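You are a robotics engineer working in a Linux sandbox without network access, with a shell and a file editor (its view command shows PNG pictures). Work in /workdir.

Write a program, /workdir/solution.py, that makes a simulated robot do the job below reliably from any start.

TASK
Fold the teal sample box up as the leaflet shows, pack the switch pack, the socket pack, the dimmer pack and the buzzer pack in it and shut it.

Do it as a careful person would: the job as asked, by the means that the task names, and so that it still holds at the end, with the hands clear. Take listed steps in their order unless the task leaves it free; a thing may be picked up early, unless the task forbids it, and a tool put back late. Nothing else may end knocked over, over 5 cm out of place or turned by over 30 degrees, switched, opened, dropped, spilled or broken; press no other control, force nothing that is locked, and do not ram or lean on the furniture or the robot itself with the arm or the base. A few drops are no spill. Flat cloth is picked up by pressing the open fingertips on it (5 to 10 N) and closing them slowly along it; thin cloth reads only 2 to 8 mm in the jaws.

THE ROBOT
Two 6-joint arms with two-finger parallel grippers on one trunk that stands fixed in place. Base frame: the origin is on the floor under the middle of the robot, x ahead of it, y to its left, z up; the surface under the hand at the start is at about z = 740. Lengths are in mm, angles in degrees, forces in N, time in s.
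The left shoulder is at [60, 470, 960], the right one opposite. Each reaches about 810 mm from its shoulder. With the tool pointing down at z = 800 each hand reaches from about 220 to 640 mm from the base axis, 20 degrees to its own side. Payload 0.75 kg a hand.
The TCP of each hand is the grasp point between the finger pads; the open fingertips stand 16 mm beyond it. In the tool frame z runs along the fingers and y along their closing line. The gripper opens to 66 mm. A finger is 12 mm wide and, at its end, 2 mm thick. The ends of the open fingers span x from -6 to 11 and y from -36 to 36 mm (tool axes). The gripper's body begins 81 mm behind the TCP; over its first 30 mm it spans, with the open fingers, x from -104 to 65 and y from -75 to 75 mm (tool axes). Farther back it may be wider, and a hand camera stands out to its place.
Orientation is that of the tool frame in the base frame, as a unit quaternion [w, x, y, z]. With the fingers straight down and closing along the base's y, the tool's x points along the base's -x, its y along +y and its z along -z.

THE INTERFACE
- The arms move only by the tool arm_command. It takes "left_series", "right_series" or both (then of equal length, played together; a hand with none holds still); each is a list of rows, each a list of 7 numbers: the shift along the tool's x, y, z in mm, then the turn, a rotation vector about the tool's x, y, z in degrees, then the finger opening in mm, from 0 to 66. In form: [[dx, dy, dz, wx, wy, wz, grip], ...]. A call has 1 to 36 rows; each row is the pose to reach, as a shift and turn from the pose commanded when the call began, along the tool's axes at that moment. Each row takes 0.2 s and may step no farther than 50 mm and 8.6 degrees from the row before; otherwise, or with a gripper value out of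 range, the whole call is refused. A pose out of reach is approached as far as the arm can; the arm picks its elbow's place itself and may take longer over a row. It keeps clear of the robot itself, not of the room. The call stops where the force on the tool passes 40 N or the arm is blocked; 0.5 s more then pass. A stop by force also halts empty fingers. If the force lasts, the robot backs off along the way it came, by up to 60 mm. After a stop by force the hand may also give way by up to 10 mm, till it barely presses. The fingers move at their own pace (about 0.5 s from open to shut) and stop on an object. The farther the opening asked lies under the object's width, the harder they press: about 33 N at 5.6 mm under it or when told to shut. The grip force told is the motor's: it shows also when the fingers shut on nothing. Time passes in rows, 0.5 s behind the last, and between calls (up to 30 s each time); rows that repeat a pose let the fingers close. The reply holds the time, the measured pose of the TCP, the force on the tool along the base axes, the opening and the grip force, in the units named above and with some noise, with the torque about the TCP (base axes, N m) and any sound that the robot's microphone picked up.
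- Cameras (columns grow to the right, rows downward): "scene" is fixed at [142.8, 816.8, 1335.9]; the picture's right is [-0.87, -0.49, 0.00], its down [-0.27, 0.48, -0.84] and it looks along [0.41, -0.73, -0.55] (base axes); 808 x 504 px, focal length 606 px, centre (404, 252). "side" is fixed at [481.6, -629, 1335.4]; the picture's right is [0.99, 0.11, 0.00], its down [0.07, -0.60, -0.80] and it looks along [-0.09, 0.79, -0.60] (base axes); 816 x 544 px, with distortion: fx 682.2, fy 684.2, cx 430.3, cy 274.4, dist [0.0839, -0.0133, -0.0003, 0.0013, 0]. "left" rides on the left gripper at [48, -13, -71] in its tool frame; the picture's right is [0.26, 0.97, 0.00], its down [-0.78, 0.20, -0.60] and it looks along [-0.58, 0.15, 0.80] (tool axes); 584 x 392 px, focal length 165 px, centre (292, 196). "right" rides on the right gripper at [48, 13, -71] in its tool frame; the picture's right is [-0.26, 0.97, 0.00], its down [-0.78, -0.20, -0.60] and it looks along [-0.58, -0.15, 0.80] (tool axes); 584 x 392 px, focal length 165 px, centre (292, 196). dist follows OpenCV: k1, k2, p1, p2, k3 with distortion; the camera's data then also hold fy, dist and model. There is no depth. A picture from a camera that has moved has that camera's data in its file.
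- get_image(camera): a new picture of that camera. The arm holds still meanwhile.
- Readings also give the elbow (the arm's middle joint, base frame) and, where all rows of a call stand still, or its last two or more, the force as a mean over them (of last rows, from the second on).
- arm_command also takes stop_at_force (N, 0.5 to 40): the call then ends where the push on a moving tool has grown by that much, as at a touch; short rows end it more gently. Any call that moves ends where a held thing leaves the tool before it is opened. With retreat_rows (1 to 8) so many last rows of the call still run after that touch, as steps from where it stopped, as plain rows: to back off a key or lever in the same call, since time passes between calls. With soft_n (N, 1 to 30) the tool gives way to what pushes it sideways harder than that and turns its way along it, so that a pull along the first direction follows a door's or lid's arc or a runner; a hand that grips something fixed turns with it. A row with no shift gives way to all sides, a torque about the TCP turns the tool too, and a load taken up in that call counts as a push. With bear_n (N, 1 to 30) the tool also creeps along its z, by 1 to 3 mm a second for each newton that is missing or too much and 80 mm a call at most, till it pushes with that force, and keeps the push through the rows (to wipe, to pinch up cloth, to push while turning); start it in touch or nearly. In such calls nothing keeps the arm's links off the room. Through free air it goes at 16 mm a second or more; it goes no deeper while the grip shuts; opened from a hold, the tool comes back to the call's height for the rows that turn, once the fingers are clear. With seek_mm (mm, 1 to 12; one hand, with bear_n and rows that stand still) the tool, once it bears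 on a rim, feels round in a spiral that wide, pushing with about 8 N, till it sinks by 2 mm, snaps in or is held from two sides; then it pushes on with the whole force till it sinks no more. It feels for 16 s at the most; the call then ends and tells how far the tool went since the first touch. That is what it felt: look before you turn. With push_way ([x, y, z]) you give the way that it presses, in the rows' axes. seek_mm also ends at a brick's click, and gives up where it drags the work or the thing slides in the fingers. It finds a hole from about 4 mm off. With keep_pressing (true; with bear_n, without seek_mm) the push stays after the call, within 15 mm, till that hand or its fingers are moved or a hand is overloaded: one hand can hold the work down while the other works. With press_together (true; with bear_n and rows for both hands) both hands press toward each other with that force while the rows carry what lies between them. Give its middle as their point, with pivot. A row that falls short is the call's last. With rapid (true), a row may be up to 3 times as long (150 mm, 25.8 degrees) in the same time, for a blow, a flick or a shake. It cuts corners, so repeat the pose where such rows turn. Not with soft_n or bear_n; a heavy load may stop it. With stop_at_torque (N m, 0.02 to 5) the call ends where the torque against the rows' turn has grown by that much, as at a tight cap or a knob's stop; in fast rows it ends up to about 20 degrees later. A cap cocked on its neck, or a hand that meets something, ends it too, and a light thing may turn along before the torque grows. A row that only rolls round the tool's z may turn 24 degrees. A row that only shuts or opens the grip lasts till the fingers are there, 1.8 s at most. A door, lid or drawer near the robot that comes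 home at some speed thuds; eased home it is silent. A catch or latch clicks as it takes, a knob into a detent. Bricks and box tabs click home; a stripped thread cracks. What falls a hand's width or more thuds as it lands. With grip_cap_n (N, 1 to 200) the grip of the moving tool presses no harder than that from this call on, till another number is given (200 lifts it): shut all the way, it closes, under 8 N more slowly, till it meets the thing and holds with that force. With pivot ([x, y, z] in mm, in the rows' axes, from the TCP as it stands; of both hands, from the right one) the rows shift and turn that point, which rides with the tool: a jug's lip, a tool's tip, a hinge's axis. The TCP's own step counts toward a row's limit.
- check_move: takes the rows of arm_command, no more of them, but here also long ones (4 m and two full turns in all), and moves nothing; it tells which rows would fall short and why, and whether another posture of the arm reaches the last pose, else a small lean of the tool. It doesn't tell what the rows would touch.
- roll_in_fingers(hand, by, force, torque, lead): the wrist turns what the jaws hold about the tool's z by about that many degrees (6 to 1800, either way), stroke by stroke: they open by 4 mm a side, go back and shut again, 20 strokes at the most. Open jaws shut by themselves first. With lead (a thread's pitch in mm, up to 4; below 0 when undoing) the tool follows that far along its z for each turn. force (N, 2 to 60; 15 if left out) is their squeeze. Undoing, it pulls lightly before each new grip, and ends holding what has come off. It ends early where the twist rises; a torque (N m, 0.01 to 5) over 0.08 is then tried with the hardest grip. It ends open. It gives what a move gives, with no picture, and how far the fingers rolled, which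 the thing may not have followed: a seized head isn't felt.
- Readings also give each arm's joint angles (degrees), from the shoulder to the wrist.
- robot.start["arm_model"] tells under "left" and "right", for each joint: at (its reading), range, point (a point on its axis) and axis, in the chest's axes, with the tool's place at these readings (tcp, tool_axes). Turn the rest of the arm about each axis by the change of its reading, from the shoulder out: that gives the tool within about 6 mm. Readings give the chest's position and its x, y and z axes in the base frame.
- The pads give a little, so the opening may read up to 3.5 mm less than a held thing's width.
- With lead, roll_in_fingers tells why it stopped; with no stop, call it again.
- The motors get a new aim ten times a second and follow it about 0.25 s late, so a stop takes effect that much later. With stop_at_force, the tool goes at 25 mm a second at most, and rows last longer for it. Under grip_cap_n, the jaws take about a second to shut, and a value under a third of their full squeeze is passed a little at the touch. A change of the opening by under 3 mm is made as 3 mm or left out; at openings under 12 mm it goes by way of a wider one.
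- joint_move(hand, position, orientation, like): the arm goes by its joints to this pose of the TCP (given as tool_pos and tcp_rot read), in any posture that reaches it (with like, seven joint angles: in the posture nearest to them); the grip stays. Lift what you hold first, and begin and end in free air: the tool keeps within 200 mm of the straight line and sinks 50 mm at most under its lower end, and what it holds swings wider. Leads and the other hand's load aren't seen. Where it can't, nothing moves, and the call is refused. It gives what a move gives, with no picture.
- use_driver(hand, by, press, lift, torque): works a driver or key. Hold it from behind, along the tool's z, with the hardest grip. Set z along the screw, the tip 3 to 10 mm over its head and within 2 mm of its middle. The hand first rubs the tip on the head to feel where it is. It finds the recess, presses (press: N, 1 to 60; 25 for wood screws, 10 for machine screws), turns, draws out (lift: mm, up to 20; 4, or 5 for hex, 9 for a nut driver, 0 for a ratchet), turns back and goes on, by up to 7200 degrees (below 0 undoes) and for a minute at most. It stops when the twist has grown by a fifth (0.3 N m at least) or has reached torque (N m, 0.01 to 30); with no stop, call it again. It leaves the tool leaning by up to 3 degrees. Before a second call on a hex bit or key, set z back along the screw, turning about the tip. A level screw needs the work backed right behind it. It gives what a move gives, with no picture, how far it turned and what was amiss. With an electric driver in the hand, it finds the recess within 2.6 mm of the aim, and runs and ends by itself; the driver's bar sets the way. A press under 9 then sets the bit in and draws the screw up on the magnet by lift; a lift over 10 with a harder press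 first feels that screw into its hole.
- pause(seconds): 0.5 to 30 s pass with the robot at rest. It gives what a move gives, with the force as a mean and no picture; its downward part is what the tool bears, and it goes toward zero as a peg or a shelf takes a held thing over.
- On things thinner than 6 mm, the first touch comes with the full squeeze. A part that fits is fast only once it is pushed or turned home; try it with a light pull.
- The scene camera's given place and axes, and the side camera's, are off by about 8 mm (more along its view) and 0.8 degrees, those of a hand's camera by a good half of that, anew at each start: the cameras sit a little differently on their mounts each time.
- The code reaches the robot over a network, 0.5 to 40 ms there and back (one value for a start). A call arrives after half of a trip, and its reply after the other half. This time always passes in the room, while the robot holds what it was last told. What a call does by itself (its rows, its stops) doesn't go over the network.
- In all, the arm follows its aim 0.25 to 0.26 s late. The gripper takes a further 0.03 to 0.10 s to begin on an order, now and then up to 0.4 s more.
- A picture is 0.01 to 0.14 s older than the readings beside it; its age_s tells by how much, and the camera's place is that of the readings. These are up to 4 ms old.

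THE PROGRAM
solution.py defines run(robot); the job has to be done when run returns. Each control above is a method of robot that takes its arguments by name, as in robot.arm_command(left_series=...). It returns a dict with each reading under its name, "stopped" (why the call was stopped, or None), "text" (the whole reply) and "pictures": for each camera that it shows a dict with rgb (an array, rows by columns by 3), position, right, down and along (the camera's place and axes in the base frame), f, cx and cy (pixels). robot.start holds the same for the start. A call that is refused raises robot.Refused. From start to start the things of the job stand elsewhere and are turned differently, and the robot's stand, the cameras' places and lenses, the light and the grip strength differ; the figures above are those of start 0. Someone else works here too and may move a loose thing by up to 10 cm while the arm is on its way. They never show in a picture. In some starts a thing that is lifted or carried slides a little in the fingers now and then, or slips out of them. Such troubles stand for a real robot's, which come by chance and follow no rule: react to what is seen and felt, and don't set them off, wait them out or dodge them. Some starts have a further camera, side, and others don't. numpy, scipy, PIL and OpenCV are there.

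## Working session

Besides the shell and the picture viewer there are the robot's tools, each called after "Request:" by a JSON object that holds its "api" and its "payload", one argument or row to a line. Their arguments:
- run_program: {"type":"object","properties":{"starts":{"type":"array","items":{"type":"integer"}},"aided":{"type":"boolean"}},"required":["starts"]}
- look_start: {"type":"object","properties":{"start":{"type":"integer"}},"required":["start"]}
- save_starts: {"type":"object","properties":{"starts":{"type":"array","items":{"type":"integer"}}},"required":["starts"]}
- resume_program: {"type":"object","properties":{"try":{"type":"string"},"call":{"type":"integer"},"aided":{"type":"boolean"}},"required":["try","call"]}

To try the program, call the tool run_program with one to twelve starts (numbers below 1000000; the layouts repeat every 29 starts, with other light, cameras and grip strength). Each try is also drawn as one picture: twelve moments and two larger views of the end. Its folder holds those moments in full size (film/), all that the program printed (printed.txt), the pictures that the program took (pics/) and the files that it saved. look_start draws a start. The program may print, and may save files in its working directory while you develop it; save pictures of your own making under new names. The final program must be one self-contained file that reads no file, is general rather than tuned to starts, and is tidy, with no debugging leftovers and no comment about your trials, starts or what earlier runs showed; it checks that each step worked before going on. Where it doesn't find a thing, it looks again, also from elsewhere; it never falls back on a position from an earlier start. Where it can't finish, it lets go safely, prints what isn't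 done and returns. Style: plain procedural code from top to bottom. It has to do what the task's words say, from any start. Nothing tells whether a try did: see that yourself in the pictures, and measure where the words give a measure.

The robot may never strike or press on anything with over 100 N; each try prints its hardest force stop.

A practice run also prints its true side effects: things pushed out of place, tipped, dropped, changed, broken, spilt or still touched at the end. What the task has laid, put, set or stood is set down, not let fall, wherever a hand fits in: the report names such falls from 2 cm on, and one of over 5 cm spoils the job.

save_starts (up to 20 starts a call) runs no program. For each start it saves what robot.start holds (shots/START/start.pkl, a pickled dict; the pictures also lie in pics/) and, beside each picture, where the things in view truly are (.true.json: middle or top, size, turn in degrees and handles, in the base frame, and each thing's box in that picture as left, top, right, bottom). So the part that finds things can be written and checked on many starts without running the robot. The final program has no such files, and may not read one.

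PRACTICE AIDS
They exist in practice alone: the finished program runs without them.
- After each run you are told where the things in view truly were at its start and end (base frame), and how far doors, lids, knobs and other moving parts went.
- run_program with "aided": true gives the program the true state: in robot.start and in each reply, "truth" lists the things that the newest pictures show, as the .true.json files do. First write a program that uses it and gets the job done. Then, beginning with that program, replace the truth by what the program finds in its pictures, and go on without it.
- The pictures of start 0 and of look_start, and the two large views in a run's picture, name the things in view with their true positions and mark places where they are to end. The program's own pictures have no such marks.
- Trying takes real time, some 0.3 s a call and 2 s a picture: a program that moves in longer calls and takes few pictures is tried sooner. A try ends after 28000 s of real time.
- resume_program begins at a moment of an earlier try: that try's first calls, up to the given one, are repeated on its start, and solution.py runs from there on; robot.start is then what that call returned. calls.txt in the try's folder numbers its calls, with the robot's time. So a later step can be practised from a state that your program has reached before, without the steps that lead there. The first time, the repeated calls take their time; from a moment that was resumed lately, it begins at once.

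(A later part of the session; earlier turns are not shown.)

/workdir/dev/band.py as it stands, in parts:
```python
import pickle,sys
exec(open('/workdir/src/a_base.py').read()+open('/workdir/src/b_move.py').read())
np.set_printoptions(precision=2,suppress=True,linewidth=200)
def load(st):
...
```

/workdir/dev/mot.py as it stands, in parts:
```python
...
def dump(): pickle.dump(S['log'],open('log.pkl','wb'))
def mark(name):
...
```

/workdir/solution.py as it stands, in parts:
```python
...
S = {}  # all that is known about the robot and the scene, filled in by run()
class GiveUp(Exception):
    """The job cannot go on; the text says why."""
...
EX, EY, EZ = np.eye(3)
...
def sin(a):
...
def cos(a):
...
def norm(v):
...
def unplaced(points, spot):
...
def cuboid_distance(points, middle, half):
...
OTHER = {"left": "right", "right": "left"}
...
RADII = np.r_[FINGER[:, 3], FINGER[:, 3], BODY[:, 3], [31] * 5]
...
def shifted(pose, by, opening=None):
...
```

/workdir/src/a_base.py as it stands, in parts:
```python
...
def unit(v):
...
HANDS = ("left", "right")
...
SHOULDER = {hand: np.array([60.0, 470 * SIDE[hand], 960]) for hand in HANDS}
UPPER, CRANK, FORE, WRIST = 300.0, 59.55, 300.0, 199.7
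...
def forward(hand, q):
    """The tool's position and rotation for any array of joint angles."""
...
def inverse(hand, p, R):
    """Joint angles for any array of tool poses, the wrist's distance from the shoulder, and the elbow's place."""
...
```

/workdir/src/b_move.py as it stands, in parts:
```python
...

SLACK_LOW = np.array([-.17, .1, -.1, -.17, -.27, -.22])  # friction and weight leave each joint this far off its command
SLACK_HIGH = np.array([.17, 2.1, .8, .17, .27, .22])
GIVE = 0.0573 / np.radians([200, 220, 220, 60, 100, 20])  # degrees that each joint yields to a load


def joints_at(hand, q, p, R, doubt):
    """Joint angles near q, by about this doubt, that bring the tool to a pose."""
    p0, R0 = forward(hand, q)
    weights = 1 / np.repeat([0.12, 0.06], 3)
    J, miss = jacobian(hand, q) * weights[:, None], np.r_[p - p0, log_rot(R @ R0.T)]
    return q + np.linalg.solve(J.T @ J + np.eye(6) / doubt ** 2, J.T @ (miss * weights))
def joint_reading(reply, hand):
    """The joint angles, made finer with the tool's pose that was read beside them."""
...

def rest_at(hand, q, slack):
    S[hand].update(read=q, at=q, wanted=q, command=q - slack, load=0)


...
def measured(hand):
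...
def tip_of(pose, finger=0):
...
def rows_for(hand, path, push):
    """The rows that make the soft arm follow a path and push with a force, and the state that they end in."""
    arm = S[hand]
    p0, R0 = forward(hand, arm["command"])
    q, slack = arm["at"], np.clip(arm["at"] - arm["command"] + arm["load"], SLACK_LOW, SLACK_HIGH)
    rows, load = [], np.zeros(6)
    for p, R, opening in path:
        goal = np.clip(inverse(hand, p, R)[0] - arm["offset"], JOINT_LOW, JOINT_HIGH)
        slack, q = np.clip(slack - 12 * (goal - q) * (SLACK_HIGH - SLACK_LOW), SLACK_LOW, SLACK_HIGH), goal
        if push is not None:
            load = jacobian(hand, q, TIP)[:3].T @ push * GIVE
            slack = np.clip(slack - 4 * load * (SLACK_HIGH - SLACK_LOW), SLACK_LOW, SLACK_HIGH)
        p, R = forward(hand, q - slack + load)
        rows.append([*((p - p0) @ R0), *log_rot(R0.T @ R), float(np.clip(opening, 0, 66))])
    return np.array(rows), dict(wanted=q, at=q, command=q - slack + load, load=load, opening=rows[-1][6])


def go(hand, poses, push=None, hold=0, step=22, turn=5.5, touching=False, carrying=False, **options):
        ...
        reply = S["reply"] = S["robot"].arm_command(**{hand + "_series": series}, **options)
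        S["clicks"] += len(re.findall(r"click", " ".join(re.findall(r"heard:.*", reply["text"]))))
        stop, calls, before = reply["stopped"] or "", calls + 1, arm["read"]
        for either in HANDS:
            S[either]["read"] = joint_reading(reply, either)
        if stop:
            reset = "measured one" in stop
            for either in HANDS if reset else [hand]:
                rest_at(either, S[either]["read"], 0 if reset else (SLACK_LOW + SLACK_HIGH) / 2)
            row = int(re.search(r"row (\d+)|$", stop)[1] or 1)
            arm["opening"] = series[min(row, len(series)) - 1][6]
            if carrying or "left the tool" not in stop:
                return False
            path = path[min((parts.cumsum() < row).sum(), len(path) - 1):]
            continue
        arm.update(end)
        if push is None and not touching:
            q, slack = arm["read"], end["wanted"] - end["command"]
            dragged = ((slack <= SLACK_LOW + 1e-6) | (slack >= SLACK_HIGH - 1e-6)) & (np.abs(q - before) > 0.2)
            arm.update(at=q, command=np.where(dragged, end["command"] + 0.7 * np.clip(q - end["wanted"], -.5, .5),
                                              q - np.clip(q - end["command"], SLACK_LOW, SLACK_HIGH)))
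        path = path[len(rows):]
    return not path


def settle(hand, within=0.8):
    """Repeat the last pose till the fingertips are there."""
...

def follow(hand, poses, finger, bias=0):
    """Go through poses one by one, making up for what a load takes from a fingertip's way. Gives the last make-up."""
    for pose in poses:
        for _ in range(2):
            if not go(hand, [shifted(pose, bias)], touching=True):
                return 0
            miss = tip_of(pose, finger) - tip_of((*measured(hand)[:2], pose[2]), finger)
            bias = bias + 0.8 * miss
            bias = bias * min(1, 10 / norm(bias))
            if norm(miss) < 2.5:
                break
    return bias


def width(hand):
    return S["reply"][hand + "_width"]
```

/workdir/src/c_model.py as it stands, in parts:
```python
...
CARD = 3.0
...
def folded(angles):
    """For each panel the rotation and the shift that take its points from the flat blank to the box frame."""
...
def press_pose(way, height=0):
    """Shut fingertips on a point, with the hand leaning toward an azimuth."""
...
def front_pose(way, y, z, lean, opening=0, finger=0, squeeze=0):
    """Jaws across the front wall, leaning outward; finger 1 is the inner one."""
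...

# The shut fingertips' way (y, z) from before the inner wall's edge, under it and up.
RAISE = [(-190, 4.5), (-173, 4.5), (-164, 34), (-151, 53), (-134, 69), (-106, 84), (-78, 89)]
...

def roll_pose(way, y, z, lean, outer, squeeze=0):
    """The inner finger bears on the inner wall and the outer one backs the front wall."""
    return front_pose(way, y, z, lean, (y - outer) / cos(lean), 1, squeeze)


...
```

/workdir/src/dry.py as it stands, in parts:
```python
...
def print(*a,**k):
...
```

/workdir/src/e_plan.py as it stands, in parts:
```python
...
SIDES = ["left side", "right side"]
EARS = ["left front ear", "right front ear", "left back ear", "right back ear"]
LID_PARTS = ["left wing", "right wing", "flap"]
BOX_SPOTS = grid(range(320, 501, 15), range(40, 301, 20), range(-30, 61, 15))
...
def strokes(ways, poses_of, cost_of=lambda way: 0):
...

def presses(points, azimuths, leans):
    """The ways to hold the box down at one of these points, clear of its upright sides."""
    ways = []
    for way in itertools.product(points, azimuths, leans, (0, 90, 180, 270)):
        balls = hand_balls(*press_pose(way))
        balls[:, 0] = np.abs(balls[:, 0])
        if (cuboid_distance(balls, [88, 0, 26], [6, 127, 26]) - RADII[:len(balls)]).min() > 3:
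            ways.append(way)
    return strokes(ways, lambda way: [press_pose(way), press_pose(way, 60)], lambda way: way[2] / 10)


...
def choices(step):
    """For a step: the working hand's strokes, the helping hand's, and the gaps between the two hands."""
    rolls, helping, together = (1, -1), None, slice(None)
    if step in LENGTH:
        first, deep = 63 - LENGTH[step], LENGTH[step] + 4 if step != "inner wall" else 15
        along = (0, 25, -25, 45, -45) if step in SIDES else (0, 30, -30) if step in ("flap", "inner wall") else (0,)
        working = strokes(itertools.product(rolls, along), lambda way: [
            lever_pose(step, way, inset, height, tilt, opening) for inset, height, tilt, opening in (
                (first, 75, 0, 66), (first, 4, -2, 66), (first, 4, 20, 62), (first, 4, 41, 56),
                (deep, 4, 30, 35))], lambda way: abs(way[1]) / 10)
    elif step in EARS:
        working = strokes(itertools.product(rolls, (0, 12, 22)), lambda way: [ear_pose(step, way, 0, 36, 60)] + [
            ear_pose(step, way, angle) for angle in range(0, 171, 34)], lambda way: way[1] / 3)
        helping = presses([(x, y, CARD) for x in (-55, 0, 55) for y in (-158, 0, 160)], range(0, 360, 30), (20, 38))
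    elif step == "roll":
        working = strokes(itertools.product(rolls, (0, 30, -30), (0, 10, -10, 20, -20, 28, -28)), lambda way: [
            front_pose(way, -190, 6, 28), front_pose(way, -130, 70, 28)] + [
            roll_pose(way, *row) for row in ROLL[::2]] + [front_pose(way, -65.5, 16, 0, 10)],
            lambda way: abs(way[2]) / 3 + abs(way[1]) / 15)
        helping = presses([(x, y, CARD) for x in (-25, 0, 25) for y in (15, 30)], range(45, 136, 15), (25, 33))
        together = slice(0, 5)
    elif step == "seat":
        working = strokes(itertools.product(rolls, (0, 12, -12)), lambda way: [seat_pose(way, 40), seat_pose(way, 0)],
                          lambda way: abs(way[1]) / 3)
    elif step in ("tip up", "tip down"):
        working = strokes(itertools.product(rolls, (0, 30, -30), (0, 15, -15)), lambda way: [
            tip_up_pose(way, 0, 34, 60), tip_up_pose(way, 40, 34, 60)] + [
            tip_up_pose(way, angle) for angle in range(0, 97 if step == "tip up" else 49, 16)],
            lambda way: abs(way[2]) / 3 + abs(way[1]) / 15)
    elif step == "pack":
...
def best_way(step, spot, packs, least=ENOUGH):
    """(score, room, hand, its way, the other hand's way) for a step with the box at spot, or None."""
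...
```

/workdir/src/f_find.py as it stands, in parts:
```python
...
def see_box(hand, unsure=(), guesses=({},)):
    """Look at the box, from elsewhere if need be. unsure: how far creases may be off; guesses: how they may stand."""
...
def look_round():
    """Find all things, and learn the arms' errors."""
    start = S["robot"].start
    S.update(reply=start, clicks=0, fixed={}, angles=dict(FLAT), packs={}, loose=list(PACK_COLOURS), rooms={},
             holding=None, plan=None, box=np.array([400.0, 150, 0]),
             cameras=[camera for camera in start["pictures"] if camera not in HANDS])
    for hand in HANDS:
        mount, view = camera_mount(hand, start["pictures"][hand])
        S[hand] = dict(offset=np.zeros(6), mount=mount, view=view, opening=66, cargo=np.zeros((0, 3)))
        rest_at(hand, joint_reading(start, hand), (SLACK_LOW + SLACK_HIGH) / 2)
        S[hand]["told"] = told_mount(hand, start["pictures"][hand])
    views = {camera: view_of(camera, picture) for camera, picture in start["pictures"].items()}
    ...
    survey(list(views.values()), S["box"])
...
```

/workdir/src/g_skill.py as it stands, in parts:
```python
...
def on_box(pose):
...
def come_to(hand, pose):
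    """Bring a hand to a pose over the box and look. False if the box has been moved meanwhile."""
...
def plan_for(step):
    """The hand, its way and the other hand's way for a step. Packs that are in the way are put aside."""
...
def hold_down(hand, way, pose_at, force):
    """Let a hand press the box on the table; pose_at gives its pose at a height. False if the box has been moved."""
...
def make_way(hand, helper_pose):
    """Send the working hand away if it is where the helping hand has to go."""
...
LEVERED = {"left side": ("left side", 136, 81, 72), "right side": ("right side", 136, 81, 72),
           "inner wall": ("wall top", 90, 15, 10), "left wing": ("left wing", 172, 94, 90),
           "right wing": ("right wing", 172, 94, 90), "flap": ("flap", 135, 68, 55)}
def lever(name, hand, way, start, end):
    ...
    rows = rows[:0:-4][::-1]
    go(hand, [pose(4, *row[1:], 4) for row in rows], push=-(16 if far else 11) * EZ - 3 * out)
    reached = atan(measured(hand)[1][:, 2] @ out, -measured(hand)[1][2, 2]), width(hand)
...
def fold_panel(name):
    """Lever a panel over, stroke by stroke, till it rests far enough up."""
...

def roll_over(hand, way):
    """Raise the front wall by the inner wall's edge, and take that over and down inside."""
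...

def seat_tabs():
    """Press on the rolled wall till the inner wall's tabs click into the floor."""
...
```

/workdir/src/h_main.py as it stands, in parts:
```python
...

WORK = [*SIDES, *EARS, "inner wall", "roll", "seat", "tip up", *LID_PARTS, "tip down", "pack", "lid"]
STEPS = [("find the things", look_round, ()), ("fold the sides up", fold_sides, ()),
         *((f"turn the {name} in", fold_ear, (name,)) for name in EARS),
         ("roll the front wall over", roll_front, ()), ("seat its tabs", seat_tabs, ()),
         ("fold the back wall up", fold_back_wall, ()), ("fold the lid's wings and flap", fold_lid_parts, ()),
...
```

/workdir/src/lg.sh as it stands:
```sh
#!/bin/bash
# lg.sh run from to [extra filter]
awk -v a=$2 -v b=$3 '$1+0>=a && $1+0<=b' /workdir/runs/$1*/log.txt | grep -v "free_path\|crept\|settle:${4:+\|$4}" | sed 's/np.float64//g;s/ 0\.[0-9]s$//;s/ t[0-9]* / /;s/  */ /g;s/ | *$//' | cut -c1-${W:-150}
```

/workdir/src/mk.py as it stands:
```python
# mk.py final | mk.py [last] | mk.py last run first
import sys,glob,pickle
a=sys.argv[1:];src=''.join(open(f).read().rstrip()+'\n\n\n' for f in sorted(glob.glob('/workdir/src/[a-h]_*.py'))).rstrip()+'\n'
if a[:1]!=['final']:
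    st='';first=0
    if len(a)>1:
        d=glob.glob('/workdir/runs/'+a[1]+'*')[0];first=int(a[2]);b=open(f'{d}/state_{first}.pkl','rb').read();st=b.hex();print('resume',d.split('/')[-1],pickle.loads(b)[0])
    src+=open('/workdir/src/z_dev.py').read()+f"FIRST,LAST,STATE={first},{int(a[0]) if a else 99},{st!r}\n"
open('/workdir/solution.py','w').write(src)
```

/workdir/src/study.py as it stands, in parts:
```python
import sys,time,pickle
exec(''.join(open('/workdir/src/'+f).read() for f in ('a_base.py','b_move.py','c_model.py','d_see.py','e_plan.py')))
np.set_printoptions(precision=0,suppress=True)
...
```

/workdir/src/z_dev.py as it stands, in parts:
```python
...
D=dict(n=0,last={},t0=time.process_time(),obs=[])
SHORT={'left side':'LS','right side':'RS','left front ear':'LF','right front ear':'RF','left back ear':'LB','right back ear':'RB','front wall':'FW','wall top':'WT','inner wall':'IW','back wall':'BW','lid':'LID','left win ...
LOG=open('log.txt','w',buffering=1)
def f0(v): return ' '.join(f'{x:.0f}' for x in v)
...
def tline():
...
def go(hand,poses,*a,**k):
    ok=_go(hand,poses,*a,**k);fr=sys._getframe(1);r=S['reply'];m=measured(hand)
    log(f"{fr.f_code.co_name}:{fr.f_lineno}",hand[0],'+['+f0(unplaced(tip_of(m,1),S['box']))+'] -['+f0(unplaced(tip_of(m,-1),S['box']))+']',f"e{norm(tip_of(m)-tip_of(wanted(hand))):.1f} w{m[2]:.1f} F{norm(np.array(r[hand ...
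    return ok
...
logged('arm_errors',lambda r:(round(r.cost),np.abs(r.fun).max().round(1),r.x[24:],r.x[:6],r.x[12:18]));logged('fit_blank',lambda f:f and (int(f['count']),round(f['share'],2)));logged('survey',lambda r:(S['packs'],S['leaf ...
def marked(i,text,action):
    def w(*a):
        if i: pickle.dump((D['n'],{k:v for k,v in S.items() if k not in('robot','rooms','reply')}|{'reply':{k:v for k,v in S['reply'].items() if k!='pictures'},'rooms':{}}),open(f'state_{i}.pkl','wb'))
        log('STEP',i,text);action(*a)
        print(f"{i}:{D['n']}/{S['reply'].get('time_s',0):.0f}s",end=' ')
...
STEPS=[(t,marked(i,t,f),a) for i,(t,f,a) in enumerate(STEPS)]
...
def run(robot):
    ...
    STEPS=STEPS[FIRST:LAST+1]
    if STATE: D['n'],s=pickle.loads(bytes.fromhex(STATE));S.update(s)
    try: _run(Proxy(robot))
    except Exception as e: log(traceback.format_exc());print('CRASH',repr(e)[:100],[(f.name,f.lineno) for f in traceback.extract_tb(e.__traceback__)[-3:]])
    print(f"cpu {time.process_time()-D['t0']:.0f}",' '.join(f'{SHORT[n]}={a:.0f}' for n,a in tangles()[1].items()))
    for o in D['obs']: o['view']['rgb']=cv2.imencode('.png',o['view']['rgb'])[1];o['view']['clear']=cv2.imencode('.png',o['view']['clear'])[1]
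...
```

```bash
cd /workdir/dev; cat > band3.py <<'EOF'
from band import *
R=[]
for st in (6,22,16):
    O=load(st)
    for h in HANDS:
        o=[x for x in O if x[0]==h and x[5]]
        for i in range(0,len(o),4):
            g=o[i:i+4];q=g[1][3];p,Rm=forward(h,q);el=inverse(h,p,Rm)[2];wr=p-WRIST*Rm[:,2]
            az=unit((wr-SHOULDER[h])*[1,1,0]);com=wr+.45*WRIST*Rm[:,2]
            r2=(.55*(com-SHOULDER[h])+.45*((el+wr)/2-SHOULDER[h]))@az;r3=(.7*com+.3*(el+wr)/2-el)@az
            e=[x[3]-x[1] for x in g];s=[np.sign(x[2]) for x in g]
            R.append([st,h=='left',r2,r3,*(-(e[0]-e[1])*s[0]),*(-(e[2]-e[3])*s[2]),*(e[0]+e[1])[1:3]/2,*(e[2]+e[3])[1:3]/2])
R=np.array(R)
print('r2 r3 | widths a | widths b | centres')
for k in range(7): x=R[k::7] if len(R)==42 else None; print(x.mean(0)[2:],'sd',x.std(0)[[5,6,11,12]]) if x is not None else None
for j,c in ((1,2),(2,3)):
    w=(R[:,4+j]+R[:,10+j])/2;A=np.c_[np.ones(len(R)),R[:,c]];x=np.linalg.lstsq(A,w,rcond=None)[0];r=w-A@x
    print(j,x*[1,1000],r.std(),'per arm',[round(r[(R[:,0]==s)&(R[:,1]==l)].mean(),2) for s in (6,22,16) for l in (0,1)])
print(len(R));print(R[:7,2:])
print('mean widths',((R[:,4:10]+R[:,10:16])/2).mean(0))
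EOF
python3 band3.py | sed 's/  */ /g'
```

```text
r2 r3 | widths a | widths b | centres
[319.33 224.84 0.24 1.9 0.95 0.52 0.57 0.31 0.39 1.85 1.07 0.28 0.48 0.43 0.24 0.03 0.3 0.06] sd [0.16 0.26 0.06 0.1 ]
[456.63 249.53 0.24 2.36 0.93 0.44 0.58 0.45 0.22 2.38 0.88 0.28 0.36 0.49 0.81 -0.35 0.64 0.17] sd [0.28 0.47 0.22 0.47]
[420.52 245.17 0.21 2.21 1.02 0.48 0.51 0.19 0.18 2.4 0.87 0.18 0.61 0.46 0.58 0.03 0.69 0.08] sd [0.34 0.31 0.23 0.46]
[235.96 214.45 0.41 1.5 0.87 0.4 0.55 0.5 0.2 1.81 0.86 0.09 0.65 0.69 0.15 0.02 0.12 0.22] sd [0.18 0.23 0.24 0.15]
[428.59 257.33 0.31 2.25 0.91 0.48 0.55 0.52 0.3 2.32 0.92 0.17 0.48 0.35 0.58 -0.12 0.55 0.12] sd [0.17 0.37 0.18 0.46]
[444.56 225.01 0.2 2.16 0.53 0.46 0.78 0.31 0.36 2.56 0.69 0.36 0.48 0.37 0.84 -0.41 0.66 -0. ] sd [0.22 0.38 0.13 0.08]
[212.32 213.76 0.12 1.52 0.94 0.49 0.6 0.22 0.25 1.44 0.95 0.2 0.82 0.54 -0.21 0.17 -0.05 0.11] sd [0.18 0.37 0.41 0.19]
1 [0.76 3.58] 0.1843845747918878 per arm [np.float64(0.1), np.float64(-0.15), np.float64(0.09), np.float64(0.12), np.float64(-0.08), np.float64(-0.08)]
2 [0.63 1.1 ] 0.2810335209942441 per arm [np.float64(0.26), np.float64(-0.13), np.float64(0.02), np.float64(0.1), np.float64(-0.2), np.float64(-0.05)]
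42
[[320.26 224.69 0.35 1.89 0.8 0.42 0.82 0.4 0.49 1.9 1.19 0.38 0.58 0.08 0.44 -0.12 0.31 0.15]
 [458.04 249.73 0.26 2.18 0.79 0.43 0.5 0.39 0.16 2.15 1.5 0.32 0.12 0.6 1.07 -0.67 0.48 0.38]
 [421.73 244.76 0.23 1.55 0.58 0.39 0.47 0.48 0.03 2.33 0.63 0.4 0.62 0.43 0.63 -0.02 0.87 -0.27]
 [235.5 214.18 0.48 1.47 0.59 0.25 1.11 0.79 0.24 2.22 0.65 0.07 0.61 0.7 0.09 0.28 0.14 0.17]
 [428.98 257.27 0.24 1.96 0.6 0.41 0.87 0.7 0.52 2.3 0.49 0.7 0.48 -0.71 0.54 -0.13 0.59 -0.09]
 [445.06 225.28 -0.02 2. 0.18 0.62 1.2 -0.09 0.63 2.52 0.69 0.48 0.7 0.1 0.83 -0.62 0.5 -0.07]
 [212.72 213.68 0.33 1.55 0.86 0.43 0.8 0.3 0.17 0.58 1.05 0.21 1.6 -0.01 -0.11 0.16 0.29 -0. ]]
mean widths [0.26 2.05 0.88 0.34 0.57 0.42]
```

```bash
cd /workdir/src
python3 - <<'EOF'
import re
def sub(f,a,b,n=1):
    s=open(f).read();assert a in s,(f,a);open(f,'w').write(s.replace(a,b) if n==0 else s.replace(a,b,n))
sub('b_move.py','''SLACK_LOW = np.array([-.17, .1, -.1, -.17, -.27, -.22])  # friction and weight leave each joint this far off its command
SLACK_HIGH = np.array([.17, 2.1, .8, .17, .27, .22])
GIVE = 0.0573 / np.radians([200, 220, 220, 60, 100, 20])  # degrees that each joint yields to a load
''','''GIVE = 0.0573 / np.radians([200, 220, 220, 60, 100, 20])  # degrees that each joint yields to a load


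def slack_at(q):
    """From how far to how far friction and the arm's weight leave each joint off its command."""
    shoulder = 0.86 + 1.1 * sin(q[1] + 11) + 0.83 * sin(q[1] + q[2])
    return np.array([[-.14, .1, -.1, -.17, -.27, -.22], [.14, shoulder, .8, .17, .27, .22]])
''')
sub('b_move.py','''def rest_at(hand, q, slack):
    S[hand].update(read=q, at=q, wanted=q, command=q - slack, load=0)''','''def rest_at(hand, q, sagged=True):
    S[hand].update(read=q, at=q, wanted=q, command=q - sagged * slack_at(q).mean(0), load=0)''')
sub('b_move.py','''np.clip(arm["at"] - arm["command"] + arm["load"], SLACK_LOW, SLACK_HIGH)''','''np.clip(arm["at"] - arm["command"] + arm["load"], *slack_at(arm["at"]))''')
sub('b_move.py','''        slack, q = np.clip(slack - 12 * (goal - q) * (SLACK_HIGH - SLACK_LOW), SLACK_LOW, SLACK_HIGH), goal
''','''        low, high = slack_at(goal)
        slack, q = np.clip(slack - 12 * (goal - q) * (high - low), low, high), goal
''')
sub('b_move.py','''4 * load * (SLACK_HIGH - SLACK_LOW), SLACK_LOW, SLACK_HIGH)''','''4 * load * (high - low), low, high)''')
sub('b_move.py','''0 if reset else (SLACK_LOW + SLACK_HIGH) / 2)''','''sagged=not reset)''')
sub('b_move.py','''            q, slack = arm["read"], end["wanted"] - end["command"]
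            dragged = ((slack <= SLACK_LOW + 1e-6) | (slack >= SLACK_HIGH - 1e-6)) & (np.abs(q - before) > 0.2)''','''            q, slack, (low, high) = arm["read"], end["wanted"] - end["command"], slack_at(end["wanted"])
            dragged = ((slack <= low + 1e-6) | (slack >= high - 1e-6)) & (np.abs(q - before) > 0.2)''')
sub('b_move.py','''q - end["command"], SLACK_LOW, SLACK_HIGH)''','''q - end["command"], low, high)''')
s=open('b_move.py').read();s=s[:s.index('\ndef follow')]+s[s.index('def width'):];open('b_move.py','w').write(s)
sub('f_find.py','joint_reading(start, hand), (SLACK_LOW + SLACK_HIGH) / 2)','joint_reading(start, hand))')

s=open('c_model.py').read()
a=s.index("# The shut fingertips' way (y, z)");b=s.index('def roll_pose')
s=s[:a]+'''def scoop_pose(way, front, top, inner, depth):
    """Shut fingertips that bear on the inner wall this far from its edge, with the three front creases so folded."""
    angles = np.cumsum([front, top, inner])
    slope = max(67, angles[2])
    y, z = [-69, CARD / 2] + [50, 7, 47] @ np.c_[-cos(angles), sin(angles)] + depth * np.r_[cos(slope), -sin(slope)]
    return front_pose(way, y, max(z, 4.5), 40)


# The inner fingertip's way (y, z) over the front wall, the hand's lean, and y of the outer fingertip.
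ROLL = [(-66, 77, 38, -97), (-54, 74, 37, -87), (-46, 68, 36, -80), (-41, 61, 34, -75), (-38, 53, 30, -73.5),
        (-37, 44, 23, -73), (-40, 36, 14, -72.5), (-45, 31, 6, -72), (-51, 30, 0, -71.5)]


'''+s[b:]
open('c_model.py','w').write(s)

sub('e_plan.py','''def presses(points, azimuths, leans):
    """The ways to hold the box down at one of these points, clear of its upright sides."""''','''def presses(points, azimuths, leans, walls=(([88, 0, 26], [6, 127, 26]),)):
    """The ways to hold the box down at one of these points, clear of the walls (middle, half size) on both sides."""''')
sub('e_plan.py','''        if (cuboid_distance(balls, [88, 0, 26], [6, 127, 26]) - RADII[:len(balls)]).min() > 3:''','''        if min((cuboid_distance(balls, *wall) - RADII[:len(balls)]).min() for wall in walls) > 3:''')
s=open('e_plan.py').read()
a=s.index('    elif step == "roll":');b=s.index('    elif step == "seat":')
s=s[:a]+'''    elif step == "curl":
        working = strokes(itertools.product(rolls, (0, 30, -30), (0, 10, -10, 20, -20)), lambda way: [
            shifted(scoop_pose(way, 0, 0, 0, 0), [0, -18, 0]), scoop_pose(way, 0, 35, 13, 8),
            scoop_pose(way, 0, 80, 13, 16)], lambda way: abs(way[2]) / 3 + abs(way[1]) / 15)
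        helping = presses([(x, y, CARD) for x in (-20, 0, 20) for y in (-92, -100)], range(0, 181, 15), (10, 18, 26),
                          [([62, -64, 22], [26, 1, 22]), ([0, -119, 26], [80, 4, 26])])
    elif step == "roll":
        working = strokes(itertools.product(rolls, (0, 30, -30), (0, 10, -10, 20, -20, 28, -28)), lambda way: [
            shifted(scoop_pose(way, 0, 30, 0, 19), [0, -18, 0]), scoop_pose(way, 30, 50, 13, 19)] + [
            roll_pose(way, *row) for row in ROLL[::2]] + [front_pose(way, -65.5, 16, 0, 10)],
            lambda way: abs(way[2]) / 3 + abs(way[1]) / 15)
        helping = presses([(x, y, CARD) for x in (-25, 0, 25) for y in (15, 30)], range(45, 136, 15), (25, 33))
'''+s[b:]
open('e_plan.py','w').write(s)

s=open('g_skill.py').read()
a=s.index('def roll_over');b=s.index('def seat_tabs')
s=s[:a]+'''def scoop(hand, way, rows):
    """Get the fingertips under the inner wall's edge, and push it through rows of crease angles and depth."""
    start = shifted(scoop_pose(way, *rows[0]), [0, -14, 0])
    go(hand, [on_box(shifted(start, [0, -6, 35])), on_box(start)], grip_cap_n=30)
    settle(hand, 1.2)
    go(hand, [on_box(scoop_pose(way, *row)) for row in rows], step=12, touching=True)


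def curl_wall_top():
    """Start the crease of the wall top, with the other hand pinning the front wall, so that it will clear the ears."""
    for _ in range(5):
        fold_panel("inner wall")
        if S["angles"]["wall top"] + S["angles"]["inner wall"] > 28:
            return
        hand, way, helper = plan_for("curl")
        make_way(hand, press_pose(helper))
        if not hold_down(OTHER[hand], helper, lambda height: press_pose(helper, height), 16):
            continue
        if not come_to(hand, shifted(scoop_pose(way, 0, 0, 0, 0), [0, -20, 70])):
            continue
        start = S["angles"]["wall top"] + S["angles"]["inner wall"]
        depth = np.clip(start - 3, 3, 14)
        rows = [(0, angle - 12 * angle / 90, 12 * angle / 90, np.interp(angle, (45, 90), (depth, 16)))
                for angle in np.linspace(start, 90, 9)]
        scoop(hand, way, rows)
        back = scoop_pose(way, 0, 30, 0, 16)
        go(hand, [on_box(shifted(back, by)) for by in ([0, -8, 10], [0, -25, 15], [0, -25, 60])])
        S["angles"].update({"wall top": 33, "inner wall": 3})
        see_box(hand, {"wall top": 10})
    raise GiveUp("the wall top does not bend")


def roll_over(hand, way):
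    """Raise the front wall, and take the inner wall over the ears and down inside."""
    front, top, inner = (S["angles"][name] for name in FRONT)
    if top + inner < 70:
        scoop(hand, way, [(front, top, inner, 19)] + [
            (angle, top + 17, inner + 10, 19) for angle in np.linspace(front + 8, 58, 5)])
        rows = ROLL
    else:
        rows = [(-92, 110, 36, -135), (-88, 62, 36, -125), (-65, 69, 36, -100), *ROLL[2:]]
    go(hand, [on_box(roll_pose(way, *row)) for row in rows], push=-4 * EZ, step=14, grip_cap_n=30)


def squeeze_shut(hand, way):
    """Squeeze the inner wall to the front wall, and drag it down till its tabs catch in the floor."""
    for height in (33, 40, 28, 43):
        go(hand, [on_box(roll_pose(way, -51, height, 0, -72))], hold=2, touching=True)
        go(hand, [on_box(front_pose(way, -65.5, height + 2, 0))], hold=8, touching=True, grip_cap_n=200)
        for drop in (5, 10, 15):
            go(hand, [on_box(front_pose(way, -65.5, height - drop, 0))], push=-18 * EZ, hold=1, grip_cap_n=14)
        if width(hand) < 10 or S["clicks"]:
            break
    z = unplaced(tip_of(measured(hand)), S["box"])[2]
    go(hand, [on_box(front_pose(way, -65.5, z, 0))], touching=True)
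    go(hand, [on_box(front_pose(way, -63, z, 0, 60))], hold=4, touching=True)
    go(hand, [on_box(front_pose(way, -63, 100, 0, 66))])


def roll_front():
    """Stand the front wall up and roll the inner wall over the ears."""
    for _ in range(6):
        hand, way, helper = plan_for("roll")
        make_way(hand, press_pose(helper))
        if not hold_down(OTHER[hand], helper, lambda height: press_pose(helper, height), 16):
            continue
        if not come_to(hand, front_pose(way, -170, 95, 36)):
            continue
        S["clicks"] = 0
        roll_over(hand, way)
        squeeze_shut(hand, way)
        rolled = {**dict(zip(FRONT, (90, 80, 100))), **dict.fromkeys(SIDES, 88), **dict.fromkeys(EARS[:2], 90)}
        see_box(hand, {"front wall": 8}, [rolled] + [dict(zip(FRONT, angles)) for angles in (
            (50, 35, 65), (75, 40, 85), (50, 35, 35))])
        if S["angles"]["front wall"] > 85 and S["angles"]["inner wall"] > 92:
            return
        see_box(hand, dict.fromkeys(FRONT[::2], 8))
    raise GiveUp("the front wall does not stay rolled over")


'''+s[b:]
s=s.replace('"inner wall": ("wall top", 90, 15, 10)','"inner wall": ("wall top", 90, 8, 6)')
s=s.replace('-(16 if far else 11) * EZ','-(16 if far else 14) * EZ')
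open('g_skill.py','w').write(s)
sub('e_plan.py','LID_PARTS =','FRONT = ["front wall", "wall top", "inner wall"]\nLID_PARTS =')
sub('h_main.py','"inner wall", "roll"','"inner wall", "curl", "roll"')
sub('h_main.py','("roll the front wall over", roll_front, ()),','("bend the wall top", curl_wall_top, ()), ("roll the front wall over", roll_front, ()),\n        ')
# dev hooks
sub('z_dev.py','''    if STATE: D['n'],s=pickle.loads(bytes.fromhex(STATE));S.update(s)
''','''    if STATE:
        D['n'],s=min((pickle.loads(bytes.fromhex(x)) for x in STATE),key=lambda x:sum(norm(np.subtract(x[1]['reply'][h+'_tool_pos'],robot.start[h+'_tool_pos'])) for h in HANDS));S.update(s)
    if 'experiment' in globals(): STEPS=[('experiment',experiment,())]
''')
sub('z_dev.py','''def marked(i,text,action):
    def w(*a):
        if i: pickle.dump((D['n'],{k:v for k,v in S.items() if k not in('robot','rooms','reply')}|{'reply':{k:v for k,v in S['reply'].items() if k!='pictures'},'rooms':{}}),open(f'state_{i}.pkl','wb'))
''','''def mark(i): pickle.dump((D['n'],{k:v for k,v in S.items() if k not in('robot','rooms','reply')}|{'reply':{k:v for k,v in S['reply'].items() if k!='pictures'},'rooms':{}}),open(f'state_{i}.pkl','wb'))
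def marking(name):
    fn=globals()[name]
    def w(*a,**k):
        D[name]=D.get(name,0)+1;mark(name+str(D[name]));return fn(*a,**k)
    globals()[name]=w
for _n in ('roll_over','squeeze_shut','bring_lid_down'): marking(_n)
def marked(i,text,action):
    def w(*a):
        if i: mark(i)
''')
sub('z_dev.py',''' tline(),*re''' if False else "tline(),*re.findall('heard:.*',r['text'])","tline(),*[l[:90] for l in r['text'].split('\\n') if l and not re.match(r'(left|right)_|time_s|chest|stopped',l)]")
open('mk.py','w').write('''# mk.py final | mk.py LAST | mk.py LAST runs(comma) FIRST [state-name [exp.py]]
import sys,glob,pickle
a=sys.argv[1:];src=''.join(open(f).read().rstrip()+'\\n\\n\\n' for f in sorted(glob.glob('/workdir/src/[a-h]_*.py'))).rstrip()+'\\n'
if a[:1]!=['final']:
    st=[];first=0
    if len(a)>1:
        first=int(a[2])
        for r in a[1].split(','):
            for d in glob.glob('/workdir/runs/'+r+('' if 'start' in r else '*')):
                for f in glob.glob(f'{d}/state_{a[3] if len(a)>3 else first}.pkl'): b=open(f,'rb').read();st.append(b.hex());print('resume',d.split('/')[-1],pickle.loads(b)[0])
    src+=open('/workdir/src/z_dev.py').read()+(open(a[4]).read() if len(a)>4 else '')+f"FIRST,LAST,STATE={first},{int(a[0]) if a else 99},{st!r}\\n"
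open('/workdir/solution.py','w').write(src)
''')
EOF
python3 mk.py 8 050 6; cd ..; python3 - <<'EOF'
import time;exec(open('solution.py').read().replace("open('log.txt','w',buffering=1)","sys.stdout"))
import pickle
for st in (6,16,22,1):
    S.update(pickle.load(open(f'runs/050_start{st}/state_6.pkl','rb'))[1])
    for sp in (S['box'],[320,140,15],[335,100,0]):
        print(st,np.round(sp),[ (lambda w:w and (round(w[1]),w[2:]))(best_way(k,np.array(sp,float),(),0)) for k in ('curl','roll')])
print(len(choices('curl')[1][0]))
EOF
```

```text
resume 050_start6 266
resume 050_start22 303
resume 050_start1 308
resume 050_start16 281
6 [372. 159.  -3.] [(21, ('right', (1, 0, 0), ((-20, -92, 3.0), 45, 26, 270))), None]
6 [320 140  15] [(22, ('right', (1, -30, 0), ((20, -92, 3.0), 120, 18, 270))), (22, ('right', (1, -30, -10), ((25, 30, 3.0), 90, 25, 0)))]
6 [335 100   0] [(26, ('right', (1, 30, 0), ((-20, -92, 3.0), 75, 18, 90))), (22, ('right', (1, -30, 0), ((25, 30, 3.0), 105, 25, 90)))]
16 [385. 175.  23.] [(21, ('right', (1, -30, 0), ((20, -92, 3.0), 120, 18, 270))), (11, ('right', (1, -30, -28), ((25, 30, 3.0), 105, 25, 0)))]
16 [320 140  15] [(22, ('right', (1, -30, 0), ((20, -92, 3.0), 120, 18, 270))), (22, ('right', (1, -30, -10), ((25, 30, 3.0), 90, 25, 0)))]
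16 [335 100   0] [(26, ('right', (1, 30, 0), ((-20, -92, 3.0), 75, 18, 90))), (22, ('right', (1, -30, 0), ((25, 30, 3.0), 105, 25, 90)))]
22 [335. 126.   0.] [(26, ('right', (1, 30, 0), ((-20, -92, 3.0), 75, 18, 90))), (19, ('right', (1, -30, -10), ((25, 30, 3.0), 60, 25, 0)))]
22 [320 140  15] [(22, ('right', (1, -30, 0), ((20, -92, 3.0), 120, 18, 270))), (22, ('right', (1, -30, -10), ((25, 30, 3.0), 90, 25, 0)))]
22 [335 100   0] [(26, ('right', (1, 30, 0), ((-20, -92, 3.0), 75, 18, 90))), (22, ('right', (1, -30, 0), ((25, 30, 3.0), 105, 25, 90)))]
1 [389. 156.  18.] [(22, ('right', (1, -30, 0), ((20, -92, 3.0), 120, 18, 270))), (19, ('right', (1, -30, -28), ((0, 30, 3.0), 90, 25, 0)))]
1 [320 140  15] [(22, ('right', (1, -30, 0), ((20, -92, 3.0), 120, 18, 270))), (22, ('right', (1, -30, -10), ((25, 30, 3.0), 90, 25, 0)))]
1 [335 100   0] [(26, ('right', (1, 30, 0), ((-20, -92, 3.0), 75, 18, 90))), (22, ('right', (1, -30, 0), ((25, 30, 3.0), 105, 25, 90)))]
113
```

```bash
cd /workdir/src; cat > ed.py <<'EOF'
def sub(f,a,b,n=1):
    s=open(f).read();assert a in s,(f,a);open(f,'w').write(s.replace(a,b) if n==0 else s.replace(a,b,n))
def cut(f,a,b,new):
    s=open(f).read();i=s.index(a);j=s.index(b,i) if b else len(s);open(f,'w').write(s[:i]+new+s[j:])
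EOF
python3 - <<'EOF'
from ed import *
sub('e_plan.py','if step in ("flap", "inner wall") else','if step == "flap" else')
sub('g_skill.py','("wall top", 90, 8, 6)','("wall top", 52, 8, 6)')
EOF
python3 mk.py 8 050 6
```

```text
resume 050_start6 266
resume 050_start22 303
resume 050_start1 308
resume 050_start16 281
```

Request:
{"api": "resume_program", "payload": {
  "try": "050_start6",
  "call": 266,
  "aided": true
}}

```text
start 6: the program ran to its end; ended at 807 s after 201 calls; force stops 0; side effects: none; picture: runs/052_start6/film.png
truly, at the start (base frame, mm): teal sample box middle [391.0, 158.0, 741.0], turned -6.0 degrees; switch pack middle [304.0, -107.0, 755.0], turned -132.0 degrees; teal sample box inside top [391.0, 160.0, 743.0], turned -6.0 degrees; socket pack middle [544.0, -120.0, 755.0], turned -177.0 degrees; dimmer pack middle [444.0, -75.0, 755.0], turned 42.0 degrees; buzzer pack middle [485.0, -195.0, 755.0], turned -10.0 degrees; teal sample box left side middle [283.0, 170.0, 741.0], turned to -0.0 degrees (shut 90.0, open 0.0); teal sample box left front ear middle [272.0, 76.0, 741.0], turned to -0.0 degrees (shut 90.0, open 0.0); teal sample box front wall middle [381.0, 65.0, 741.0], turned to -0.0 degrees (shut 90.0, open 0.0); teal sample box inner wall middle [375.0, 9.0, 741.0], turned to -0.0 degrees (shut 90.0, open 0.0); teal sample box left back ear middle [293.0, 264.0, 741.0], turned to 0.0 degrees (shut 90.0, open 0.0); teal sample box wall top middle [378.0, 36.0, 741.0], turned to -0.0 degrees (shut 90.0, open 0.0); teal sample box back wall middle [401.0, 252.0, 741.0], turned to -0.0 degrees (shut 90.0, open 0.0); teal sample box right side middle [500.0, 146.0, 741.0], turned to -0.0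 degrees (shut 90.0, open 0.0); teal sample box right front ear middle [489.0, 52.0, 741.0], turned to -0.0 degrees (shut 90.0, open 0.0); teal sample box left lid wing middle [314.0, 354.0, 741.0], turned to 0.0 degrees (shut 90.0, open 0.0)
truly, at the end (base frame, mm): teal sample box middle [320.0, 121.0, 742.0], turned 0.0 degrees; switch pack middle [344.0, -156.0, 755.0], turned -149.0 degrees; teal sample box inside top [320.0, 123.0, 743.0], turned 0.0 degrees; socket pack middle [544.0, -120.0, 755.0], turned -177.0 degrees; dimmer pack middle [444.0, -75.0, 755.0], turned 42.0 degrees; buzzer pack middle [485.0, -195.0, 755.0], turned -10.0 degrees; teal sample box lid middle [320.0, 304.0, 742.0], turned to -0.1 degrees (shut 90.0, open 0.0); teal sample box lid flap middle [320.0, 388.0, 742.0], turned to 0.0 degrees (shut 90.0, open 0.0); teal sample box left lid wing middle [221.0, 307.0, 742.0], turned to 0.0 degrees (shut 90.0, open 0.0); teal sample box left back ear middle [259.0, 188.0, 771.0], turned to 87.4 degrees (shut 90.0, open 0.0); teal sample box right back ear middle [379.0, 193.0, 769.0], turned to 76.0 degrees (shut 90.0, open 0.0); teal sample box right lid wing middle [418.0, 307.0, 742.0], turned to 0.0 degrees (shut 90.0, open 0.0); teal sample box back wall middle [320.0, 215.0, 742.0], turned to 0.1 degrees (shut 90.0, open 0.0); teal sample box left side middle [232.0, 121.0, 766.0], turned to 80.7 degrees (shut 90.0, open 0.0); teal sample box right side middle [406.0, 121.0, 767.0], turned to 84.1 degrees (shut 90.0, open 0.0); teal sample box left front ear middle [261.0, 52.0, 771.0], turned to 83.6 degrees (shut 90.0, open 0.0)
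truly, parts that move: teal sample box left side turns from 90 (shut) to 0 (open) degrees: -0 at the start, -0 to 140.6 on the way, 80.7 at the end; teal sample box left front ear turns from 90 (shut) to 0 (open) degrees: -0 at the start, -11.4 to 151.1 on the way, 83.6 at the end; teal sample box front wall turns from 90 (shut) to 0 (open) degrees: -0 at the start, -13 to 45.2 on the way, 7.5 at the end; teal sample box inner wall turns from 90 (shut) to 0 (open) degrees: -0 at the start, -0 to 154.1 on the way, 83.8 at the end; teal sample box left back ear turns from 90 (shut) to 0 (open) degrees: 0 at the start, -11.5 to 158.7 on the way, 87.4 at the end; teal sample box wall top turns from 90 (shut) to 0 (open) degrees: -0 at the start, -0.2 to 18.7 on the way, 3.4 at the end; teal sample box back wall turns from 90 (shut) to 0 (open) degrees: -0 at the start, -0.7 to 2.4 on the way, 0.1 at the end; teal sample box right side turns from 90 (shut) to 0 (open) degrees: -0 at the start, -0 to 144.6 on the way, 84.1 at the end
6:294/503s Stopped: the front wall does not stay rolled over. Not done: roll the front wall over; seat its tabs.
cpu 33 LS=81 RS=84 LF=84 LB=87 RB=76 BW=0 LID=-0 LW=0 RW=0 FL=0
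```

```bash
cd /workdir/src; W=150 bash lg.sh 052_start6 268 345 'travel\|hold_down\|pinch\|slide_box\|carry' | head -48
```

```text
268 plan_for inner wall ('left', (1, 0), None)
270 track left d[-0.4 -1.4 -0.1] at 371.9 157.9 -3.1 n96 s0.90 
271 lever:1640 l +[1 -115 14] -[1 -180 12] e2.9 w65.4 F23 | left joints allow a turn about the tool's z of: [230.0, -110.0] 
272 lever:1645 l +[3 -115 9] -[3 -181 7] e4.9 w65.4 F9 | left joints allow a turn about the tool's z of: [230.0, -110.0] 
276 lever:1647 l +[-1 -110 4] -[-1 -176 1] e1.9 w65.4 F27 | left joints allow a turn about the tool's z of: [230.0, -110.0] 
277 lever:1648 l +[-1 -110 4] -[-2 -173 1] e2.0 w62.7 F14 | left joints allow a turn about the tool's z of: [230.0, -110.0] 
278 lever:1654 l +[-1 -111 4] -[-1 -156 40] e1.3 w57.3 F24 | WT=16 IW=34 left joints allow a turn about the tool's z of: [170.0, -180.0] 
279 lever:1658 l +[-3 -111 4] -[-3 -164 29] e2.8 w58.4 F14 | 372 160 y-3 z2 t0 WT=3 IW=12 left joints allow a turn about the tool's z of: [200.0, -140
280 lever:1661 l +[-2 -114 91] -[-2 -179 91] e2.8 w65.8 F9 | left joints allow a turn about the tool's z of: [230.0, -110.0] 
281 track left d[0.2 1.4 -0.0] at 372.1 159.3 -3.1 n104 s0.91 WT=15/3~1.4 IW=0/12
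281 plan_for curl ('right', (1, 0, 10), ((-20, -92, 3.0), 60, 18, 90))
283 track left d[-0.8 -0.5 0.6] at 371.3 158.7 -2.5 n44 s0.79 WT=14/3 IW=-0/12
287 track right d[-0.0 3.1 -0.3] at 371.3 161.9 -2.8 n65 s0.77 RF=80/85 WT=13/3 IW=0/12
288 scoop:1729 r +[-2 -182 2] -[-2 -182 2] e3.5 w0.0 F16 | right joints allow a turn about the tool's z of: [180.0, -160.0] 
292 scoop:1731 r +[3 -125 39] -[3 -125 39] e6.1 w0.0 F22 | WT=19 IW=78 right joints allow a turn about the tool's z of: [160.0, -180.0] 
293 curl_wall_top:1752 r +[-0 -185 74] -[-0 -185 74] e0.6 w0.0 F8 | WT=6 IW=37 right joints allow a turn about the tool's z of: [170.0, -170.0] 
294 track right d[-1.3 0.1 0.8] at 370.0 161.9 -2.0 n52 s0.67 RF=79/85 WT=34/6~1.4 IW=3/37
294 STEP 7 roll the front wall over
294 better_spot ([], [array([320., 120., 0.])]) 1.8s
295 let_up:1284 l +[-13 -85 76] -[-13 -85 76] e1.0 w0.6 F8 | 371 160 y-3 z2 t0 left joints allow a turn about the tool's z of: [180.0, -160.0] 
298 track left d[2.4 -0.4 -1.0] at 372.3 161.6 -3.0 n57 s0.81 WT=36/6 IW=3/37
304 track left d[0.0 0.2 0.1] at 319.6 121.9 -0.3 n65 s0.84 WT=35/6 IW=3/37
317 plan_for roll ('right', (1, -30, 0), ((25, 30, 3.0), 60, 25, 0)) 3.2s
319 track left d[0.7 -1.6 0.1] at 320.2 120.3 -0.2 n65 s0.89 IW=3/37
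324 track right d[-1.3 2.1 -0.0] at 318.9 122.5 -0.2 n119 s0.89 RB=87/76 WT=36/6 IW=3/37
325 scoop:1729 r +[-29 -167 22] -[-29 -167 22] e4.0 w0.0 F13 | right joints allow a turn about the tool's z of: [210.0, -130.0] 
329 scoop:1731 r +[-29 -79 73] -[-29 -79 73] e2.1 w0.0 F18 | FW=45 WT=16 IW=76 right joints allow a turn about the tool's z of: [170.0, -180.0] 
330 roll_over:1767 r +[-34 -58 17] -[-34 -78 17] e15.2 w20.6 F28 | FW=13 WT=12 IW=154 right joints allow a turn about the tool's z of: [110.0, -230.0]
331 squeeze_shut:1773 r +[-32 -57 26] -[-32 -78 26] e9.3 w21.0 F8 | LS=79 FW=16 IW=144 right joints allow a turn about the tool's z of: [110.0, -230.0
332 squeeze_shut:1774 r +[-32 -67 26] -[-32 -69 26] e9.1 w1.8 F27 | 319 121 y0 z2 t0 LF=89 FW=17 WT=5 IW=84 right joints allow a turn about the tool's
333 squeeze_shut:1776 r +[-28 -72 14] -[-28 -75 14] e16.8 w2.9 F19 | 319 121 y0 z1 t0 LS=92 LF=83 FW=4 right joints allow a turn about the tool's z of
334 squeeze_shut:1776 r +[-27 -72 13] -[-27 -75 13] e13.1 w2.9 F23 | FW=1 right joints allow a turn about the tool's z of: [110.0, -230.0] 
335 squeeze_shut:1776 r +[-27 -72 11] -[-27 -75 11] e11.3 w3.2 F27 | right joints allow a turn about the tool's z of: [110.0, -230.0] 
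336 squeeze_shut:1780 r +[-26 -68 10] -[-26 -70 10] e5.2 w2.4 F31 | LF=88 FW=10 right joints allow a turn about the tool's z of: [110.0, -230.0] 
337 squeeze_shut:1781 r +[-29 -35 6] -[-29 -95 6] e5.4 w60.2 F17 | LS=81 LF=84 FW=9 right joints allow a turn about the tool's z of: [110.0, -230.0] 
338 squeeze_shut:1782 r +[-29 -32 96] -[-30 -98 97] e3.9 w65.9 F9 | FW=10 IW=80 right joints allow a turn about the tool's z of: [110.0, -230.0] 
339 track right None
339 track right d[-0.9 -2.3 0.2] at 318.0 120.2 -0.0 n81 s0.74 RB=87/76 FW=10/10~2.0 WT=35/5 IW=65/80
339 track right d[0.3 -2.6 0.1] at 319.2 119.8 -0.1 n65 s0.75 RB=87/76 FW=94/10~0.5 WT=40/5 IW=85/80
339 track right d[0.2 -2.2 0.3] at 319.1 120.2 0.1 n80 s0.67 RB=87/76 FW=10/10~1.7 WT=36/5 IW=36/80
340 track right d[0.5 -0.2 0.0] at 318.5 120.0 -0.0 n88 s0.72 RB=87/76 FW=8/10~1.9 WT=34/5 IW=52/80~3.2
342 track right d[0.8 0.1 -0.0] at 319.3 120.1 -0.0 n85 s0.77 RB=87/76 FW=10/10~1.8 WT=35/5 IW=62/-1~8.0
344 track right None
344 track right None
```

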